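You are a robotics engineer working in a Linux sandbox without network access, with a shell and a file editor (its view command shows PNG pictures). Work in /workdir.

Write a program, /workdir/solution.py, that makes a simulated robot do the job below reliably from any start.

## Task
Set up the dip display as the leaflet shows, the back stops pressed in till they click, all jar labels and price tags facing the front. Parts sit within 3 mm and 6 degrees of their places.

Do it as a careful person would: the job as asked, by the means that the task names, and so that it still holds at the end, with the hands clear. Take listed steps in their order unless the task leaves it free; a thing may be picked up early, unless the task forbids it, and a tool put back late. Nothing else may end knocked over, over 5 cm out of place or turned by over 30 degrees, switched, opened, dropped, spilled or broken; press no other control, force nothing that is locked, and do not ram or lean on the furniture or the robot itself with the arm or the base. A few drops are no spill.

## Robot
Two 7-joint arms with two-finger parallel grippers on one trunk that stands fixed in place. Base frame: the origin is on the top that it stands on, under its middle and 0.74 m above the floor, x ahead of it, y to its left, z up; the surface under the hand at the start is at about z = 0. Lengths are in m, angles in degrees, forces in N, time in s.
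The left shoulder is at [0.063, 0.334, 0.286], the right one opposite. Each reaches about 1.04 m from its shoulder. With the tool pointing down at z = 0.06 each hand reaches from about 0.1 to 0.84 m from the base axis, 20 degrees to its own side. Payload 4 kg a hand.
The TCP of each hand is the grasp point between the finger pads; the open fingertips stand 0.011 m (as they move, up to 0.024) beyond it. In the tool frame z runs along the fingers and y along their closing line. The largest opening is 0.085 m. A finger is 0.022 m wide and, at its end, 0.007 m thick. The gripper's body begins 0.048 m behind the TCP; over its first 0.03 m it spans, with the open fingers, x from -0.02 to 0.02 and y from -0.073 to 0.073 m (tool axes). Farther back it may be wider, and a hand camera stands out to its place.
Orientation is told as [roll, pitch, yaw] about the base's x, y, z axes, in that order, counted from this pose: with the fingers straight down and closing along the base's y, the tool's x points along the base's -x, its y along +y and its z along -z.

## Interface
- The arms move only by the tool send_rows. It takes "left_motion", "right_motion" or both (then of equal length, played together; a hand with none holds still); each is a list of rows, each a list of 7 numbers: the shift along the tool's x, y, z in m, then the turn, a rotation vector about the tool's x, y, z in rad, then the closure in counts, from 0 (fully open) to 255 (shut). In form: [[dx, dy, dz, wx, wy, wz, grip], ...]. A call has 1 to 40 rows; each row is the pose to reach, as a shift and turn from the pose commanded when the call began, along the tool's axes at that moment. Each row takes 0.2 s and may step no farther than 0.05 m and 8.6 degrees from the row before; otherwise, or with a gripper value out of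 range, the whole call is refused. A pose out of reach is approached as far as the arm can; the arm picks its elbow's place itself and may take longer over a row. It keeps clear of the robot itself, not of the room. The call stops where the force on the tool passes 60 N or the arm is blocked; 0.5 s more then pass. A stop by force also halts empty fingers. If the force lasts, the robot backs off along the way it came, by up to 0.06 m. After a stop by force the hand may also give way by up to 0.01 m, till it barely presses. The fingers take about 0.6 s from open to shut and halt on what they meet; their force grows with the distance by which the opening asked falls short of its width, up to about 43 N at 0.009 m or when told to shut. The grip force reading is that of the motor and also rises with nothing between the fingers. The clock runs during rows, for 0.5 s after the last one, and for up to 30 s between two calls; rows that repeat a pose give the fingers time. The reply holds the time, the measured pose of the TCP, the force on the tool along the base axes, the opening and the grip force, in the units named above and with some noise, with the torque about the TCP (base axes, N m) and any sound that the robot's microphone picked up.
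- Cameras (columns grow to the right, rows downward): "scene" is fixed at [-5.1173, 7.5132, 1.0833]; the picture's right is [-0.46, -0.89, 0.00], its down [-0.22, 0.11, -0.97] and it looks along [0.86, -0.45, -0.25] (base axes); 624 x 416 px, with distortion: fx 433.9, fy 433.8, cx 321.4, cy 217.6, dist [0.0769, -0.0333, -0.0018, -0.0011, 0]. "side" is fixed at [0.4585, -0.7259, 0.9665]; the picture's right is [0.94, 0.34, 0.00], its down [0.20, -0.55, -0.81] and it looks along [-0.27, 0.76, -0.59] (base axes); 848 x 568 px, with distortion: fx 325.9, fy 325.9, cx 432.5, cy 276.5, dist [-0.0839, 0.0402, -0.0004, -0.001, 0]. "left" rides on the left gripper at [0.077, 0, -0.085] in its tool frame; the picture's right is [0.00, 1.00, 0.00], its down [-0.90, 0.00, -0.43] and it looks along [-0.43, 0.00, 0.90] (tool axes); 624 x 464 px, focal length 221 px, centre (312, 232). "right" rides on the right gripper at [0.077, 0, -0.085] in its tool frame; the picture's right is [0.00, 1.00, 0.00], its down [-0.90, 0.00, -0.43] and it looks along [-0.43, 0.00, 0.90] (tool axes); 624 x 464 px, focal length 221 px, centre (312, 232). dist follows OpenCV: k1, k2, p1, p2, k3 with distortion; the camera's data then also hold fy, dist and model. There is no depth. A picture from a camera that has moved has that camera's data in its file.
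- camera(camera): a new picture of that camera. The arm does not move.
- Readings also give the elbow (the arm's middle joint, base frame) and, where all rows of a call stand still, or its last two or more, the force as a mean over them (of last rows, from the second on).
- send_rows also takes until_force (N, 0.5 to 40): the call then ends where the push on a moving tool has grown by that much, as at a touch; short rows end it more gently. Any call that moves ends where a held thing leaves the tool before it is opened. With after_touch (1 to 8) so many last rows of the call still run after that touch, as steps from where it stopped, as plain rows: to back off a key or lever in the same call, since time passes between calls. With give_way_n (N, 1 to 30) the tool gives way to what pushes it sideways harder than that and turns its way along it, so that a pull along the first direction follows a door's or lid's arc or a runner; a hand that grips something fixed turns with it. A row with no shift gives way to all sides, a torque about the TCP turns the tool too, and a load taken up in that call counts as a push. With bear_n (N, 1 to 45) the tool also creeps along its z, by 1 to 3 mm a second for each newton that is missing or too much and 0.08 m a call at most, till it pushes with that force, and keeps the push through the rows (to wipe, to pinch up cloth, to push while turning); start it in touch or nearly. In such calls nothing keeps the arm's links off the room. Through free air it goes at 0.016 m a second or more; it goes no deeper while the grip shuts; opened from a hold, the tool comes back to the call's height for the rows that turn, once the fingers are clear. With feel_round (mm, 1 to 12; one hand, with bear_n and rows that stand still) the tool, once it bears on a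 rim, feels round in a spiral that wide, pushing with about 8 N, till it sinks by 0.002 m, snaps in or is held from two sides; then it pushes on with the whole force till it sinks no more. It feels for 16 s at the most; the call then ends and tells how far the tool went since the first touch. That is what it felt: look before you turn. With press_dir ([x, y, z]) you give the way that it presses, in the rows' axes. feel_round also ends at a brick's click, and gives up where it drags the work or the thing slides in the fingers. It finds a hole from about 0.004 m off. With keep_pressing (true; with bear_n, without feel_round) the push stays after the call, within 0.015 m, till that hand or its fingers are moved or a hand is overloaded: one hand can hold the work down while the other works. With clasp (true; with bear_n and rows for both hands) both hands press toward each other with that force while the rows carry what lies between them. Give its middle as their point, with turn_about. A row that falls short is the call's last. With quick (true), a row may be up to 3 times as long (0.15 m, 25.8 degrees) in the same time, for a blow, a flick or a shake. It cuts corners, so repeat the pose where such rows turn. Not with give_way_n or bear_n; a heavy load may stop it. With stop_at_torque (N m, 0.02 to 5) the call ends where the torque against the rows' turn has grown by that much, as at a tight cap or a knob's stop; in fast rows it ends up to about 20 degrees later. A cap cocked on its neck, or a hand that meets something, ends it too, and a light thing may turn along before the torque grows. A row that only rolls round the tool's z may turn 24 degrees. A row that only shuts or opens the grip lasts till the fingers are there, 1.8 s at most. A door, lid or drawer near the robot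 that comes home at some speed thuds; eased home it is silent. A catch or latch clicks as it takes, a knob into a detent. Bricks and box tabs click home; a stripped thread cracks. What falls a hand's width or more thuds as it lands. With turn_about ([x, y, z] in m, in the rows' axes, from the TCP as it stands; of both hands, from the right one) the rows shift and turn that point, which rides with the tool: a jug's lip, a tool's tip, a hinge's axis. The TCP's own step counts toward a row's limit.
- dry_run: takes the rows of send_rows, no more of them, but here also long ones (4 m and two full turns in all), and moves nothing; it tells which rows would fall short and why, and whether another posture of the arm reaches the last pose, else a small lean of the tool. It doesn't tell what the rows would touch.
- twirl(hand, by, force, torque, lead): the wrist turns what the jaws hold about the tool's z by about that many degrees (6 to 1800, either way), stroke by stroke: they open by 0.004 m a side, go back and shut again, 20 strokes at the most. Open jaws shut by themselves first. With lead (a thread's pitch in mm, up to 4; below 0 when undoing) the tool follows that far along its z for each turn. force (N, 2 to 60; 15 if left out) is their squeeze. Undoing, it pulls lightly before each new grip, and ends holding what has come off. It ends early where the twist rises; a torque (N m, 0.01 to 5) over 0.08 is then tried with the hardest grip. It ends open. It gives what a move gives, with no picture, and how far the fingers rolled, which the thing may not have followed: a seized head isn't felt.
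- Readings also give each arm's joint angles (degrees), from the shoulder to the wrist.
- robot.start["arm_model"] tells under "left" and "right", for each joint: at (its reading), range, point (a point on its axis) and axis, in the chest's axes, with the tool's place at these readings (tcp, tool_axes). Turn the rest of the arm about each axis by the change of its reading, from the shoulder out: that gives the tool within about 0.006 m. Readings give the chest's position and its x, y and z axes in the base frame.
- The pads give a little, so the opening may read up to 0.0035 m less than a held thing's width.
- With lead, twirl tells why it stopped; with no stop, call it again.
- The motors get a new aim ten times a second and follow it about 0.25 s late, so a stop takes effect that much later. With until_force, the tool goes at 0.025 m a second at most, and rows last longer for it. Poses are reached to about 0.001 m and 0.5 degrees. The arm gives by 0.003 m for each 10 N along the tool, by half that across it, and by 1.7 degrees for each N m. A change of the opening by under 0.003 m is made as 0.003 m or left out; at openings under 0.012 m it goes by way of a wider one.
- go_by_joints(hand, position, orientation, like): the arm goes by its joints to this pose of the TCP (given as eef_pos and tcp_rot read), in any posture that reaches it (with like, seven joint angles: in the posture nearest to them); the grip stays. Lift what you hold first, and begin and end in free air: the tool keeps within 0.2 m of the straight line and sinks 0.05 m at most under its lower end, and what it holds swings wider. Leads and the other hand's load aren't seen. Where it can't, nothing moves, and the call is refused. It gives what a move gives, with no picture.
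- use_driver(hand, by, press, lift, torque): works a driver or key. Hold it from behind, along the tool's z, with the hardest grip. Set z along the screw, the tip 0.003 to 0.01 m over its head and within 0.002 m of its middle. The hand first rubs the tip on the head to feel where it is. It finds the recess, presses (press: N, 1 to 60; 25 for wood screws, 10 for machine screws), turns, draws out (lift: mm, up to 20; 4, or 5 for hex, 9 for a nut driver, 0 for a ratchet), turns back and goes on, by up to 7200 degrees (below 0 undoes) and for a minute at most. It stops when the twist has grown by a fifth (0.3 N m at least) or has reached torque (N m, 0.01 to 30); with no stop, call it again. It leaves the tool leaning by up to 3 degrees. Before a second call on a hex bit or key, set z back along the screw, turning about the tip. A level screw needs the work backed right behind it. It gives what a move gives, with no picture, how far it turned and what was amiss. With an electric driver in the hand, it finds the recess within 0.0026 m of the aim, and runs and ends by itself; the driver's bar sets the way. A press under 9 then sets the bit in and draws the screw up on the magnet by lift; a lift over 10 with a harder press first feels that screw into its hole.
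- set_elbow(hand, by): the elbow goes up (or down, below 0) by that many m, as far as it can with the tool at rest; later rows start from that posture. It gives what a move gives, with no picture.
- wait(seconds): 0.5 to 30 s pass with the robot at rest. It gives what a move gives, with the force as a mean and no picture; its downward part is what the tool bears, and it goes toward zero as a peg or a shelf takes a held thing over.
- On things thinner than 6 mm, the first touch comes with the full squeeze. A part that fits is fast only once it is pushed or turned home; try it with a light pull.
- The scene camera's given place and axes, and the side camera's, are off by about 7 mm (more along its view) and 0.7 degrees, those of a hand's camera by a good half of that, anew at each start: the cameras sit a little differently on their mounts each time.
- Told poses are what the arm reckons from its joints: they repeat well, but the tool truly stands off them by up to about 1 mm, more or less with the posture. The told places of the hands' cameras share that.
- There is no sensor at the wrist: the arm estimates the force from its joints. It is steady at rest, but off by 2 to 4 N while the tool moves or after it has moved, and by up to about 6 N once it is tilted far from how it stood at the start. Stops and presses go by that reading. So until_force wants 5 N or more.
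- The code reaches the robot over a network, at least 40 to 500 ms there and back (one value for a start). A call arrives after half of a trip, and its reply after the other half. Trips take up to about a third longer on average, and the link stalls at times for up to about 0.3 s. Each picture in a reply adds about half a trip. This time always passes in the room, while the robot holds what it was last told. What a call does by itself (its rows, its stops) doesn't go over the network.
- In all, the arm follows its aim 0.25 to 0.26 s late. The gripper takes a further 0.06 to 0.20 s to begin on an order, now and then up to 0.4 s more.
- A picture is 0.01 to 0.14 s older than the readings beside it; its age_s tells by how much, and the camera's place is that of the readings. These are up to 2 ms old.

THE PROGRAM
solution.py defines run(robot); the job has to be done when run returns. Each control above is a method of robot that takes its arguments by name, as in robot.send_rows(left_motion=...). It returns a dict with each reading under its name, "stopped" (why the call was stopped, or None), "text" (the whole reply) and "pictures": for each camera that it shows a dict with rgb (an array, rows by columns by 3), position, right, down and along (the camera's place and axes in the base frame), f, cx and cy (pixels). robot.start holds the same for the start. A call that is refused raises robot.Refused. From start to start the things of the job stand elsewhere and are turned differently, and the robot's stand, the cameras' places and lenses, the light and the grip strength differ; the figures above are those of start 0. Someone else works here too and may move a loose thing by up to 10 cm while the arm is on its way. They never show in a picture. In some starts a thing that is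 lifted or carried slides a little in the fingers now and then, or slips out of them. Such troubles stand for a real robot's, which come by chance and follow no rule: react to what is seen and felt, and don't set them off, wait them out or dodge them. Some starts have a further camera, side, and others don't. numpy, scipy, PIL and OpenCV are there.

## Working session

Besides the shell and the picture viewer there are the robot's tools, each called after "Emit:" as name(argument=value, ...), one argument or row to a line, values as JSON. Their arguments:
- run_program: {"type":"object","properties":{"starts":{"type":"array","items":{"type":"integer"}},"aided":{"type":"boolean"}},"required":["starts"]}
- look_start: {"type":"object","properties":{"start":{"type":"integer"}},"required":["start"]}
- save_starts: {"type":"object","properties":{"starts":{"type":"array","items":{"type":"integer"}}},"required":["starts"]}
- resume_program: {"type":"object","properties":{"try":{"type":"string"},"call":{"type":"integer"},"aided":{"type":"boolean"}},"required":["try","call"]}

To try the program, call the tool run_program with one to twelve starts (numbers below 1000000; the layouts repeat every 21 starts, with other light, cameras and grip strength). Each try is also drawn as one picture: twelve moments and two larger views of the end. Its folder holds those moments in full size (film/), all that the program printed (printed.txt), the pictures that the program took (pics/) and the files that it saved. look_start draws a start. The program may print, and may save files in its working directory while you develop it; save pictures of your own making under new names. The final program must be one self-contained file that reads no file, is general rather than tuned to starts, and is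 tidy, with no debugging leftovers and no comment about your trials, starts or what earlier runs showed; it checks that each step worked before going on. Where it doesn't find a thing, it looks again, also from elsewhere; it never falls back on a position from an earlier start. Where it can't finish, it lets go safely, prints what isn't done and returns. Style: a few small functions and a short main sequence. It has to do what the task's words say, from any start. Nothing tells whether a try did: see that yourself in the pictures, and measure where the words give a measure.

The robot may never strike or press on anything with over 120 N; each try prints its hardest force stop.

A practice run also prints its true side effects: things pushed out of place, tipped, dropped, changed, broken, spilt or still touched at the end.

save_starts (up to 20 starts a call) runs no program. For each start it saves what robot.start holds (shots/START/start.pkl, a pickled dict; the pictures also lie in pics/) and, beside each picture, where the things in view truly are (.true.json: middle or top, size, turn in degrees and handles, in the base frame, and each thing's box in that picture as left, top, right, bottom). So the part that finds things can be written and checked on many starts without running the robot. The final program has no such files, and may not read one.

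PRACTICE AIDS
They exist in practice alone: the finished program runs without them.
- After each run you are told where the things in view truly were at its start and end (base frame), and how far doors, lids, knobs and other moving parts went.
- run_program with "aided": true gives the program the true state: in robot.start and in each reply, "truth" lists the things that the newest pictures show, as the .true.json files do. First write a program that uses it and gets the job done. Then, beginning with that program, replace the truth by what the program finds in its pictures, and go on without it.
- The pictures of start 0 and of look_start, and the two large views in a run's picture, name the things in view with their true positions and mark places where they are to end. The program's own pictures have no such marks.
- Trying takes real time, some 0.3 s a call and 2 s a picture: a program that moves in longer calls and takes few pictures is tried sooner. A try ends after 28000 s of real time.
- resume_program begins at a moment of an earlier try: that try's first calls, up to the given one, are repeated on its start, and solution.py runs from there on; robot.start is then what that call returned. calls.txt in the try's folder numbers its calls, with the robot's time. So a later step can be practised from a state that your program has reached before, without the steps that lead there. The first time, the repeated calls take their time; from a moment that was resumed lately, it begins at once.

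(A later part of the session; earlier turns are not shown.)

```bash
cd /workdir; ls; wc -l src/*.py; cat mk.py; cat src/a_geom.py src/b_arm.py
```

```text
__pycache__
all_runs.txt
built.py
c_see_hue.py
cases.py
corner.pkl
dev.py
e1.py
e2.py
e3.py
e4.py
e5.py
e6.py
e7.py
e8.py
ed.py
edge.py
fitbase.py
fmt.sh
kin.py
labels.npy
labels.pkl
lg.sh
lib0.py
m1.png
m2.png
m_new.png
m_old.png
meas1.py
meas2.py
mk.py
mkres.py
mount0R.pkl
o1.txt
o2.txt
pics
runs
shots
solution.py
src
src_bak1
src_bak2
src_bak3
src_bak4
src_bak5
src_bak6
start0
t1.py
t10.py
t11.py
t12.py
t13.py
t14.py
t15.py
t16.py
t17.py
t18.py
t19.py
t2.py
t20.py
t21.py
t22.py
t23.py
t24.py
t25.py
t26.py
t27.py
t28.py
t29.py
t3.py
t30.py
t31.py
t32.py
t33.py
t34.py
t35.py
t36.py
t37.py
t38.py
t39.py
t4.py
t40.py
t41.py
t42.py
t43.py
t44.py
t45.py
t46.py
t47.py
t48.py
t49.py
t5.py
t50.py
t51.py
t52.py
t53.py
t54.py
t55.py
t56.py
t58.py
t59.py
t6.py
t60.py
t61.py
t62.py
t63.py
t64.py
t65.py
t66.py
t67.py
t68.py
t69.py
t7.py
t70.py
t71.py
t72.py
t73.py
t74.py
t75.py
t76.py
t77.py
t78.py
t79.py
t8.py
t9.py
tail_collect.py
tail_drop.py
tail_feel.py
tail_flag.py
tail_guard.py
tail_inject.py
tail_log.py
tail_res.py
tail_short.py
tail_survey.py
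tools.py
tx.sh
worlds.pkl
  341 src/a_geom.py
  259 src/b_arm.py
  434 src/c_see.py
  225 src/d_plan.py
  157 src/e_room.py
   61 src/e_s_find.py
  357 src/f_work.py
 1834 total
# usage: mk.py tail.py  -> solution.py = sources + tail
import sys,glob
src=''.join(open(f).read() for f in sorted(glob.glob('/workdir/src/[a-y]_*.py')))
open('/workdir/solution.py','w').write(src+''.join('\n\n'+open(f).read() for f in sys.argv[1:]))
import collections
import contextlib
import functools
import itertools

import cv2
import numpy as np
from scipy.ndimage import maximum_filter
from scipy.optimize import least_squares, minimize
from scipy.spatial import ConvexHull
from scipy.spatial.transform import Rotation

MM = 0.001
X, Y, Z = np.eye(3)
inv = np.linalg.inv


class Trouble(Exception):
    """A step did not work."""


class Lost(Trouble):
    """A part is not where it was believed to be."""

    def __init__(self, part, how):
        super().__init__(f'the {part} {how}')
        self.part = part


# ---------------------------------------------------------------- poses

def pose(place=(0, 0, 0), turn=(0, 0, 0)):
    """4 x 4 pose from a place and a rotation matrix, or a rotation vector in degrees."""
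    out = np.eye(4)
    out[:3, :3] = turn if np.ndim(turn) == 2 else cv2.Rodrigues(np.radians(np.array(turn, float)))[0]
    out[:3, 3] = place
    return out


def apply(a, points):
    return np.asarray(points) @ a[:3, :3].T + a[:3, 3]


def shifted(a, by):
    return pose(a[:3, 3] + by, a[:3, :3])


def twist(a):
    """Shift and rotation vector (rad) of a pose."""
    return np.r_[a[:3, 3], cv2.Rodrigues(a[:3, :3].copy())[0].ravel()]


def untwist(six):
    return pose(six[:3], np.degrees(six[3:]))


def at_mm(x, y, z, yaw=0):
    return pose(np.array([x, y, z]) * MM, Z * yaw)


def apart(a, b):
    """Distance and angle (degrees) between two poses."""
    six = twist(inv(a) @ b)
    return np.linalg.norm(six[:3]), np.degrees(np.linalg.norm(six[3:]))


def unit(v):
    return v / np.linalg.norm(v, axis=-1, keepdims=True)


def heading(degrees):
    return np.array([np.cos(np.radians(degrees)), np.sin(np.radians(degrees)), 0])


def angle(a, b):
    return np.degrees(np.arccos(max(-1, min(1, a @ b / np.sqrt((a @ a) * (b @ b))))))


def frame(place, z, y):
    """The pose with this z axis and its y axis as near to `y` as can be."""
    z = unit(z)
    x = unit(np.cross(y, z))
    return pose(place, np.stack([x, np.cross(z, x), z], 1))


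def yaw_of(a):
    return np.degrees(np.arctan2(a[1, 0], a[0, 0]))


# ---------------------------------------------------------------- shapes (mm; x to the back, z up)

TINTS = dict(table=(186, 178, 166), grey=(150, 157, 164), hole=(25, 25, 25), wood=(182, 138, 84),
             white=(222, 218, 212), black=(48, 46, 46), blue=(160, 180, 192), rail=(190, 50, 42), groove=(70, 10, 8),
             red=(205, 58, 48), yellow=(222, 176, 70), green=(72, 150, 84), label=(215, 200, 175))
FILLINGS = dict(red=(110, 30, 22), yellow=(165, 115, 55), green=(60, 72, 28))
LANES = dict(red=68, yellow=0, green=-68)


class Solid:
    """A convex piece: its planes and points along its edges. One without a tint only blocks the view."""

    def __init__(self, corners, tint=None, spacing=4):
        corners = np.array(corners, float) * MM
        self.crisp = isinstance(tint, str) and tint != 'table'
        hull = ConvexHull(corners)
        _, first, face = np.unique(hull.equations.round(6) + 0.0, axis=0, return_index=True, return_inverse=True)
        self.planes = hull.equations[first]
        self.tint = np.array(TINTS.get(tint, tint) if tint else [np.nan] * 3, float)
        self.corners = corners[hull.vertices]
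        points, along, faces = [], [], []
        for i, k in itertools.product(range(len(face)), range(3)):
            if face[i] < face[hull.neighbors[i, k]]:
                a, b = corners[np.delete(hull.simplices[i], k)]
                n = max(2, round(np.linalg.norm(b - a) / MM / spacing))
                points += [a + (b - a) * (j + 0.5) / n for j in range(n)]
                along += [unit(b - a)] * n
                faces += [(face[i], face[hull.neighbors[i, k]])] * n
        self.points, self.along, self.faces = np.array(points), np.array(along), np.array(faces)


def span(size):
    return (-size, size) if np.isscalar(size) else size


def box(x, y, z, tint=None, spacing=4):
    """A box over three ranges; a single number stands for plus and minus that."""
    return Solid(list(itertools.product(span(x), span(y), span(z))), tint, spacing)


def slab(outline, half, tint):
    """An outline in x and z, as thick as 2 * half along y."""
    return Solid([(x, y, z) for x, z in outline for y in (-half, half)], tint)


def turned(profile, tint=None, sides=24, spacing=4):
    """A round solid from (radius, z) pairs."""
    return Solid([heading(360 * k / sides) * r + Z * z for r, z in profile for k in range(sides)], tint, spacing)


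def slot(x, y, top, dx, dy, tint='hole'):
    return box((x - dx, x + dx), (y - dy, y + dy), (top - 0.5, top + 0.02), tint, 3)


@functools.cache
def shape(kind, colour=None):
    if kind == 'divider':
        outline = [(s * x, z) for s in (-1, 1) for x, z in ((80, 12), (80, 38), (76, 48), (66, 52))]
        return [slab(outline, 2, 'white')] + [box((x - 10, x + 10), 2, (0, 12), 'white') for x in (-55, 55)]
    if kind == 'stop':
        return [box((-16, -13), 21.8, (12, 62), 'black', 3), box((-13, 15.5), 14, (12, 17), 'black', 3),
                slab([(-13, 17), (14, 17), (2, 56), (-13, 56)], 6, 'black'), box(8, 5, (0, 12), 'black', 3)]
    if kind == 'fence':
        return [box(2, 104, (0, 34), 'blue')]
    if kind == 'tag':
        return [box(4.5, 28, (0, 42), colour, 3), box((-4.6, -4.5), 24.5, (14, 36), 'white', 3)]
    if kind == 'flag':
        return [box(2, 40, (105, 155), 'yellow'), box(2.3, 6, (0, 105), 'white')]
    if kind == 'jar':
        return [turned([(23, 60), (23, 74)], colour),
                turned([(25, 0), (27, 3), (27, 50), (21, 60)], FILLINGS[colour])]
    if kind == 'base':
        return ([box(96, 120, (0, 20), 'grey', 6), box((-125, -96), 120, (0, 15), 'rail', 6),
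                 slot(-87, 0, 20, 2.2, 104.2), slot(80, 0, 20, 2.6, 6.1)]
                + [slot(x, y, 20, 10.2, 2.2) for x in (-55, 55) for y in (-102, -34, 34, 102)]
                + [slot(47, y, 20, 8.2, 5.2) for y in (-68, 0, 68)]
                + [slot(-114, y, 15, 4.9, 28.4, 'groove') for y in (-68, 0, 68)]
                + [box(12, y, (0, 5)) for y in ((120, 142), (-142, -120))])
    if kind == 'rack':
        return [box(115, 90, (0, 20), 'wood', 6)]
    if kind == 'board':
        return [box(55, 130, (0, 18), 'wood', 6)]
    if kind == 'table':
        return [box((-380, 460), 645, (-30, 0), 'table', 500)]
    if kind == 'backdrop':
        leaflet = [(200, 0), (460, 0), (460, 290), (335, 290)]
        return [box((245, 460), 900, (0, 135), 'table', 500), box((450, 500), 900, (0, 900), 'table', 500),
                Solid([(x, y, z) for x, z in leaflet for y in (-260, 260)], 'table', 500)]
    if kind == 'unknown':
        return [box(900, 1200, (0, 165), None, 900)]
    if kind == 'jar height':
        return [box(900, 1200, (0, 74), None, 900)]
    if kind == 'trunk':
        mast = [(x + a, b, z) for x, z in ((0, 0), (-170, 800)) for a in (-40, 30) for b in (-25, 25)]
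        return [turned([(58, 0), (58, 50)], None, 12, 20), Solid(mast, None, 20)]
    if kind == 'column':
        return [turned([(radius, low), (radius, 55)], None, 36, 60) for radius, low in ((58, -286), (62, -60))]
    if kind == 'link':
        return [turned([(50, -40), (50, 420)], None, 8, 30)]
    raise KeyError(kind)


def knuckle(gap):
    """Place (y, z in mm) of the joint behind a finger pad at this opening."""
    y = gap / MM / 2 + 7.5
    return y, np.sqrt(57.5 ** 2 - (y - 13.2) ** 2) - 77.3


def tip(gap):
    """How far the fingertips stand beyond the TCP."""
    return (knuckle(gap)[1] + 44.5) * MM


@functools.cache
def gripper(gap_mm):
    """The gripper's solids in the tool frame, the two pads first."""
    y, z = knuckle(gap_mm * MM)
    swing = np.arctan2(37, 44) - np.arctan2(y - 13.2, z + 77.3) - np.arctan2(6.1, 31.5)
    crank = 30.6 + 32.1 * np.cos(swing), 32.1 * np.sin(swing) - 83.3

    def link(side, *joints):
        return Solid([(s * half, side * (a + r * np.cos(t)), b + r * np.sin(t)) for (a, b), r, half in joints
                      for s in (-1, 1) for t in np.arange(8) * np.pi / 4])

    def block(side, half, ys, zs):
        return box(half, sorted(side * (y + v) for v in ys), [z + v for v in zs])

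    solids = [block(s, 11, (-7.5, -1), (7, 44.5)) for s in (-1, 1)]
    for s in (-1, 1):
        solids += [block(s, 7.5, (-1, 5.5), (0, 38.5)),
                   link(s, ((y, z), 6, 13.5), ((y + 18, z - 6.5), 6, 13.5)),
                   link(s, ((y + 18, z - 6.5), 6, 13.5), (crank, 7, 13.5)),
                   link(s, ((y, z), 6, 14.5), ((13.2, -77.3), 7, 19.5)),
                   link(s, (crank, 7, 13.5), ((30.6, -83.3), 9, 13.5))]
    palm = [(a * x, b * v, w) for x, v, w in ((12, 20, -48), (30, 42, -80), (38, 42, -105), (38, 42, -142))
            for a in (-1, 1) for b in (-1, 1)]
    return solids + [Solid(palm, spacing=8), box((-54, -30), 20, (-128, -84), spacing=8),
                     box((30, 80), 42, (-185, -135), spacing=10), turned([(46, -310), (42, -142)], None, 8, 15),
                     Solid([(x, v, w) for x, w in ((40, -130), (40, -110), (62, -90), (88, -79), (99, -102), (80, -122))
                            for v in (-22, 22)], spacing=8)]


class Body:
    """A thing in the room: its solids, where it is believed to be, and the holder that it stands in."""

    def __init__(self, kind, where, colour=None, solids=None):
        self.kind, self.pose, self.colour = kind, where, colour
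        self.solids = solids or shape(kind, colour)
        self.holder = self.seat = None
        self.label = np.zeros((5, 360))

    def __str__(self):
        return f'{self.colour} {self.kind}' if self.colour else self.kind

    def at(self, where):
        return Body(self.kind, where, self.colour, self.solids)

    def plain(self):
        """A copy of it without its white label or pole."""
        return Body(self.kind, self.pose, self.colour, self.solids[:1] if self.kind in ('tag', 'flag') else self.solids)

    def moved(self, shift, turn=(0, 0, 0)):
        """A copy of it, shifted and turned about its middle."""
        return self.at(pose(self.middle + shift, turn) @ shifted(self.pose, -self.middle))

    @property
    def upright(self):
        return self.pose[2, 2] > 0.99

    @property
    def size(self):
        return np.ptp(np.vstack([solid.corners for solid in self.solids]), axis=0)

    @property
    def middle(self):
        corners = np.vstack([solid.corners for solid in self.solids])
        return apply(self.pose, (corners.min(0) + corners.max(0)) / 2)

    def rests(self):
        """The ways in which it can stand or lie on a level top, about the origin; upright first."""
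        turns = (Z * 0, Y * 90, X * 180) + (() if self.kind == 'jar' else (-Y * 90, X * 90, -X * 90))
        scenes = [Scene([self.at(pose(turn=turn))]) for turn in turns]
        return [pose(-(s.low.min(0) + s.high.max(0) * [1, 1, 0]) * [0.5, 0.5, 1], turn) for s, turn in zip(scenes, turns)]


# The leaflet's steps: the parts as they are to sit on the base.
STEPS = [[Body('divider', at_mm(0, y, 8)) for y in (-102, -34, 34, 102)],
         [Body('stop', at_mm(47, y, 8)) for y in LANES.values()],
         [Body('fence', at_mm(-87, 0, 6))],
         [Body('jar', at_mm(1.5, y, 20), colour) for colour, y in LANES.items()],
         [Body('jar', at_mm(-55.5, y, 20), colour) for colour, y in LANES.items()],
         [Body('tag', at_mm(-114, y, 5), colour) for colour, y in LANES.items()],
         [Body('flag', at_mm(80, 0, 6))]]
SEATS = dict(base=sum(STEPS, []),
             rack=[Body('divider', at_mm(0, y, 8)) for y in (-72, -36, 0, 36)] + [Body('fence', at_mm(0, 72, 6, 90))],
             board=[Body('stop', at_mm(30, y, 6)) for y in (85, 10, -65)] + [Body('flag', at_mm(30, -115, 5, 90))]
             + [Body('tag', at_mm(-35, y, 5), colour) for colour, y in zip(LANES, (85, 10, -65))])


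class Scene:
    """The solids of some bodies in the base frame, for clearances and lines of sight."""

    def __init__(self, bodies):
        self.solids = [s for b in bodies for s in b.solids]
        poses = [b.pose for b in bodies for _ in b.solids]
        self.planes = [s.planes @ inv(p) for s, p in zip(self.solids, poses)]
        corners = [apply(p, s.corners) for s, p in zip(self.solids, poses)]
        self.low, self.high = np.array([c.min(0) for c in corners]), np.array([c.max(0) for c in corners])
        self.owners = [b for b in bodies for _ in b.solids]
        self.skin = np.vstack(corners + [apply(p, s.points) for s, p in zip(self.solids, poses)])

    def distance(self, points, most):
        """The least distance of the points from any solid, capped at `most`."""
        near = ((self.low < points.max(0) + most) & (self.high > points.min(0) - most)).all(1)
        for i in np.flatnonzero(near):
            close = points[((points > self.low[i] - most) & (points < self.high[i] + most)).all(1)]
            if len(close):
                most = min(most, (close @ self.planes[i][:, :3].T + self.planes[i][:, 3]).max(1).min())
            if most < -0.004:
                break
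        return most

    def clearance(self, moving, where, most=0.02):
        """The gap between these solids and those of another scene at a pose, capped at `most`."""
        skin = apply(where, moving.skin)
        most = self.distance(skin, most)
        near = self.skin[((self.skin > skin.min(0) - most) & (self.skin < skin.max(0) + most)).all(1)]
        return moving.distance(apply(inv(where), near), most) if len(near) and most > -0.004 else most
< truncated lines 469-474 >
...ithin = (rays @ middle.T) ** 2 >= (middle ** 2).sum(1) - radius ** 2
        if skip is not None:
            within[np.arange(len(rays)), skip] = False
        for i in np.flatnonzero(within.any(0)):
            rows, planes = np.flatnonzero(within[:, i]), self.planes[i]
            slope = rays[rows] @ planes[:, :3].T + 1e-12
            t = -(planes[:, :3] @ eye + planes[:, 3]) / slope
            entry = np.where(slope < 0, t, -np.inf)
            first = entry.max(1)
            met = (first < np.where(slope > 0, t, np.inf).min(1)) & (first > 0.01) & (first < depth[rows])
            rows = rows[met]
            depth[rows], hit[rows] = first[met], i
            tints[rows] = shaded(self.solids[i].tint, planes[entry.argmax(1)[met], :3])
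        return depth, hit, tints


def shaded(tint, normals):
    """The light comes from above: faces that look up are the brightest."""
    return tint * (0.72 + 0.28 * normals[..., 2:3])


# ---------------------------------------------------------------- arms

DOWN = np.diag([1., -1, -1])
LENS = frame([0.077, 0, -0.085], np.array([-0.4307, 0, 0.9025]), np.array([-0.9025, 0, -0.4307]))
WIDEST = 0.085
SLIDE = dict(divider=0.03, fence=0.017, stop=0.028, jar=0.013, tag=0.012, flag=0.035)  # till a part leaves the pads


def opening(width):
    """How wide the fingers open round a part."""
    return width + (0.005 if width > 0.055 else 0.010 if width > 0.005 else 0.012)


@functools.cache
def bare_hand(gap_mm):
    return Scene([Body('hand', pose(), solids=gripper(gap_mm))])


def line(start, goal, step=0.04):
    """Poses along the straight way to a goal, as far apart as rows may be."""
    far, turn = apart(start, goal)
    n = int(np.ceil(max(far / step, turn / 8) - 1e-6))
    return [start @ untwist(twist(inv(start) @ goal) * k / n) for k in range(1, n + 1)]


class Arm:
    """One arm: its readings, what it can reach, and its moves."""

    def __init__(self, robot, name):
        model = robot.start['arm_model'][name]
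        points = np.vstack([model['point'], model['tcp']]) + robot.start['chest position']
        self.robot, self.name, self.sense = robot, name, np.sign(model['axis'][0][2])
        self.shoulder = np.r_[points[0, :2], points[1, 2]]
        self.upper, self.fore, self.length = (np.linalg.norm(points[i] - points[i + 2]) for i in (1, 3, 5))
        self.rest = self.unchart([110 * np.sign(self.shoulder[1]), 0.36, 0.34, 0, 0, 0])
        self.mount, self.gain = np.eye(4), np.ones(3, np.float32)
        self.closure, self.clicked = 0, False
        self.held = self.grasp = self.width = None
        self.read(robot.start)

    def read(self, reply):
        turn = Rotation.from_euler('xyz', reply[f'{self.name}_tcp_rot'], degrees=True).as_matrix()
        self.pose = pose(reply[f'{self.name}_eef_pos'], turn @ np.diag([-1., 1, -1]))
        self.gap, self.joints = reply[f'{self.name}_finger_gap'], reply[f'{self.name}_joint angles']
        self.force, self.elbow = np.array(reply[f'{self.name}_ft_force']), np.array(reply[f'{self.name}_elbow'])
        self.clicked = self.clicked or any(sound in reply['text'] for sound in ('snap', 'click'))
        if self.held:
            self.held.pose = self.pose @ inv(self.grasp)
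            if self.gap < 0.4 * self.width or 'left the tool' in reply['text']:
                part, self.held = self.held, None
                self.fingers(opening(self.width))
                raise Lost(part, 'has slipped out of the fingers')
        return reply

    @property
    def idle(self):
        return apart(self.pose, self.rest)[0] < 0.02

    def wrist(self, tools):
        return tools[..., :3, 3] - self.length * tools[..., :3, 2]

    def bodies(self):
        """The hand and the two long links, as they stand now."""
        links = [Body('link', frame(a, b - a, np.cross(b - a, [0.1, 0.2, 1])))
                 for a, b in ((self.shoulder, self.elbow), (self.elbow, self.wrist(self.pose)))]
        return [Body('hand', self.pose, solids=gripper(round(self.gap / MM)))] + links

    def load(self, gap):
        """The hand at its opening and another, with what it holds and as far down as that may slide; tool frame."""
        bodies = [Body('hand', pose(), solids=gripper(round(g / MM))) for g in {self.gap, gap} - {None}]
        if self.held:
            bodies += [self.held.at(inv(self.pose) @ shifted(self.held.pose, -Z * by)) for by in (0, SLIDE[self.held.kind])]
        return Scene(bodies)

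    def chart(self, tool):
        """A tool pose as the wrist's bearing and distance, the TCP's height, and the tool's lean and spin."""
        out = self.wrist(tool) - self.shoulder
        bearing = np.degrees(np.arctan2(out[1], out[0]))
        local = pose(turn=-Z * bearing) @ tool
        lean = np.cross(-Z, local[:3, 2])
        lean *= angle(-Z, local[:3, 2]) / max(np.linalg.norm(lean), 1e-9)
        return np.array([bearing, np.hypot(*out[:2]), tool[2, 3], *lean[:2], yaw_of(pose(turn=-lean) @ local)])

    def unchart(self, chart):
        bearing, radius, height, lean_x, lean_y, spin = chart
        tool = pose(turn=Z * bearing) @ pose(turn=[lean_x, lean_y, 0]) @ pose(turn=Z * spin) @ pose(turn=DOWN)
        tool[:3, 3] = self.shoulder + heading(bearing) * radius + self.length * tool[:3, 2]
        tool[2, 3] = height
        return tool

    def posture(self, tools):
        """Joint angles for one tool pose or many, with the elbow up; nan where it is too near or too far."""
        out = self.wrist(tools) - self.shoulder
        far = np.linalg.norm(out, axis=-1)
        far = np.where((far > 0.25) & (far < 0.72), far, np.nan)
        bend = np.arccos((far ** 2 - self.upper ** 2 - self.fore ** 2) / (2 * self.upper * self.fore))
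        lift = np.arccos((far ** 2 + self.upper ** 2 - self.fore ** 2) / (2 * self.upper * far))
        bearing, tilt = np.arctan2(out[..., 1], out[..., 0]), np.arccos(out[..., 2] / far) - lift
        forearm = Rotation.from_euler('zy', -np.stack([bearing, np.nan_to_num(tilt + bend)], -1)).as_matrix()
        hand = forearm @ tools[..., :3, :3]
        roll, spin = np.arctan2(hand[..., 1, 2], hand[..., 0, 2]), np.arctan2(-hand[..., 2, 1], hand[..., 2, 0])
        flex = np.arccos(hand[..., 2, 2].clip(-1, 1))
        return np.degrees([self.sense * bearing, tilt, 0 * far, bend, -self.sense * roll, flex, -self.sense * spin])

    def elbow_for(self, tool):
        bearing, tilt = self.posture(tool)[:2]
        cos, sin, _ = heading(tilt)
        return self.shoulder + self.upper * (sin * heading(self.sense * bearing) + cos * Z)

    def strain(self, tools):
        """How awkward tool poses are: about 0 if easy, inf if out of reach."""
        joints = self.posture(tools)
        bend, roll, flex, spin = np.abs(joints[3:])
        yaw = np.degrees(np.arctan2(tools[..., 1, 0] + tools[..., 0, 1], tools[..., 0, 0] - tools[..., 1, 1]))
        wound = np.abs((yaw - self.sense * joints[0] + 180) % 360 - 180)
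        over = np.array([(bend - 125) / 18.7, (42 - bend) / 20, (flex - 95) / 17, (30 - flex) / 30, (roll - 60) / 60,
                         (spin - 125) / 42, (wound - 125) / 42]).clip(0)
        return np.where(over.max(0) <= 1, (over ** 2).sum(0) + (80 - bend).clip(0) / 100, np.inf)

    def links_clear(self, tool, scene):
        """Whether the elbow and the forearm keep off the scene."""
        elbow = self.elbow_for(tool)
        return np.isnan(elbow).any() or scene.distance(np.linspace(elbow, self.wrist(tool), 8), 0.07) > 0.06

    def rows(self, path):
        """Rows along a path; their turns go on past half a turn."""
        rows, turn = [], np.zeros(3)
        for six in (twist(inv(self.pose) @ p) for p in path):
            turns = six[3:], six[3:] - 2 * np.pi * unit(six[3:] + 1e-12)
            turn = min(turns, key=lambda t: np.linalg.norm(t - turn))
            rows.append([*six[:3].tolist(), *turn.tolist(), self.closure])
        return rows

    def can_follow(self, path):
        reply = self.robot.dry_run(**{f'{self.name}_motion': self.rows(path)})
        return 'fall short' not in reply['text']

    def send(self, path, **options):
        return self.read(self.robot.send_rows(**{f'{self.name}_motion': self.rows(path)}, **options))

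    def move(self, goal, step=0.04):
        self.follow(line(self.pose, goal, step))

    def attempt(self, path, slack=0.008, **options):
        """Follow a path as far as the arm can; whether it got through. It doesn't keep pushing on what held it back."""
        reply = self.send(path, **options)
        far, turn = apart(self.pose, path[-1])
        if not reply['stopped'] and 'out of reach' not in reply['text'] and slack < far < 0.02:
            self.nudge((self.pose - path[-1])[:3, 3])
        return not reply['stopped'] and far <= slack and turn <= 3

    def follow(self, path):
        for first in range(0, len(path), 20):
            if not self.attempt(path[first:first + 20]):
                raise Trouble(f'the {self.name} hand did not get through')

    def settle(self, goal):
        """Move to a goal and take out what the arm falls short."""
        for _ in range(3):
            self.move(goal)
            far, turn = apart(self.pose, goal)
            if far < 0.00025 and turn < 0.2:
                break

    def nudge(self, by):
        """Shift the commanded pose, which differs from the measured one while the tool bears on something."""
        return self.send(line(self.pose, shifted(self.pose, by)) or [self.pose])

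    def probe(self, goal, force):
        """Go slowly toward a goal till the tool meets this force; how far short it ended."""
        self.attempt(line(self.pose, goal, max(0.005, apart(self.pose, goal)[0] / 39)) or [goal], 0.002, until_force=force)
        return apart(self.pose, goal)[0]

    def feel(self, reach):
        """Bear down lightly and feel round for a slot, this many mm wide; whether the held part is in one."""
        reply = self.send([self.pose] * 3, bear_n=9, feel_round=reach, press_dir=(-self.pose[2, :3]).tolist())
        return 'it sank' in (reply['stopped'] or '')

    def fingers(self, gap):
        closure = self.closure if gap is None else int(np.clip(round(255 * (1 - gap / WIDEST)), 0, 255))
        if closure != self.closure:
            self.closure = closure
            self.send([self.pose] * 2)

    def raise_elbow(self):
        """Plans count on the elbow being up, and rows let it wander."""
        sag = self.elbow_for(self.pose)[2] - self.elbow[2]
        if sag > 0.015:
            self.read(self.robot.set_elbow(hand=self.name, by=float(sag)))

    def arc(self, start, goal, bulge):
        """Poses from start to goal round the shoulder, turning the way that the last joint allows."""
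        a, b = self.chart(start), self.chart(goal)
        wound = self.sense * (self.joints[6] + self.joints[4] * np.cos(np.radians(self.joints[5])))
        a[5] += 360 * round((wound - a[5]) / 360)

        def poses(n):
            return [self.unchart(a + (b - a) * t + np.eye(6)[1] * bulge * 4 * t * (1 - t))
                    for t in np.linspace(0, 1, n + 1)]

        longest = max(max(apart(p, q) / np.array([0.035, 7])) for p, q in itertools.pairwise(poses(8)))
        return poses(int(8 * longest) + 1)

    def raised(self, tool, height, slant, load, things):
        """A tool pose lifted to a height and drawn away from a near shoulder by a share of that, if things leave room."""
        away = (tool[:3, 3] - np.abs(self.shoulder) * [1, np.sign(tool[1, 3]), 1]) * [1, 1, 0]
        above = shifted(tool, Z * max(0, height - tool[2, 3]))
        aside = shifted(above, slant * unit(away) * (above - tool)[2, 3])
        if not slant or np.linalg.norm(away) > 0.25:
            return above
        least = things.clearance(load, tool, 0.004) - MM
        return aside if all(things.clearance(load, p, 0.004) > least for p in line(tool, aside, 0.015)) else above

    def travel(self, goal, gap, things, guard, robot):
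        """Rise, set the fingers, cross at the least height that clears things, guard and robot, and come down."""
        self.raise_elbow()
        if apart(self.pose, goal)[0] < 0.012 and apart(self.pose, goal)[1] < 5:
            self.move(goal)
            return self.fingers(gap)
        load, things, below, robot = self.load(gap), Scene(things), Scene(things + [guard]), Scene(robot)
        near = min(robot.clearance(load, p, 0.01) for p in (self.pose, goal)) - 0.002
        for bulge, slant in ((0, 0), (0, 0.5), (-0.07, 0), (0.07, 0), (0.07, 0.5), (0, 1), (0.07, 1)):
            for height in min(self.pose[2, 3], goal[2, 3]) + np.r_[0:0.2:0.02, 0.2:0.31:0.05]:
                start, end = (self.raised(p, height, slant, load, things) for p in (self.pose, goal))
                path = self.arc(start, end, bulge)
                if all(below.clearance(load, p) > 0.015 and robot.clearance(load, p, 0.01) > near
                       and self.links_clear(p, below) for p in path):
                    if self.can_follow(path[::len(path) // 30 + 1] + [end, goal]):
                        self.move(start)
                        self.fingers(gap)
                        self.follow(path[1:])
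                        return self.descend(goal)
                    break
        return self.swing(goal, gap, load, things)

    def swing(self, goal, gap, load, things):
        """Change the arm's posture high above the table, then come down to the goal."""
        high = 0.36 if self.held else 0.3
        starts = [self.raised(self.pose, high - less, slant, load, things) for less in (0.06, 0.1) for slant in (0, 0.5, 1)]
        self.attempt(line(self.pose, next((p for p in starts if self.can_follow([p])), starts[0])) or [self.pose])
        self.fingers(gap)
        ends = (self.raised(goal, height, slant, load, things) for height in (high, 0.25, 0.2) for slant in (0, 0.5))
        for end in (p for p in ends if np.isfinite(self.posture(p)).all()):
            turn = Rotation.from_matrix(end[:3, :3] @ np.diag([-1., 1, -1])).as_euler('xyz', degrees=True)
            with contextlib.suppress(self.robot.Refused):
                self.read(self.robot.go_by_joints(hand=self.name, position=end[:3, 3].tolist(),
                                                  orientation=turn.tolist(), like=self.posture(end).tolist()))
                return self.descend(goal)
        raise Trouble(f'the {self.name} hand finds no way')

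    def descend(self, goal):
        """Come down to a goal; slowly among the things, or with a part in hand, which may hang lower than it did."""
        if not self.held and self.pose[2, 3] > max(0.131, goal[2, 3] + MM):
            share = min(1, (self.pose[2, 3] - 0.13) / (self.pose - goal)[2, 3])
            self.move(shifted(goal, (1 - share) * (self.pose - goal)[:3, 3]))
        if self.pose[2, 3] > goal[2, 3] + 0.002 and self.probe(goal, 12) > 0.008 and not self.held:
            raise Trouble(f'something is in the way of the {self.name} hand')
```

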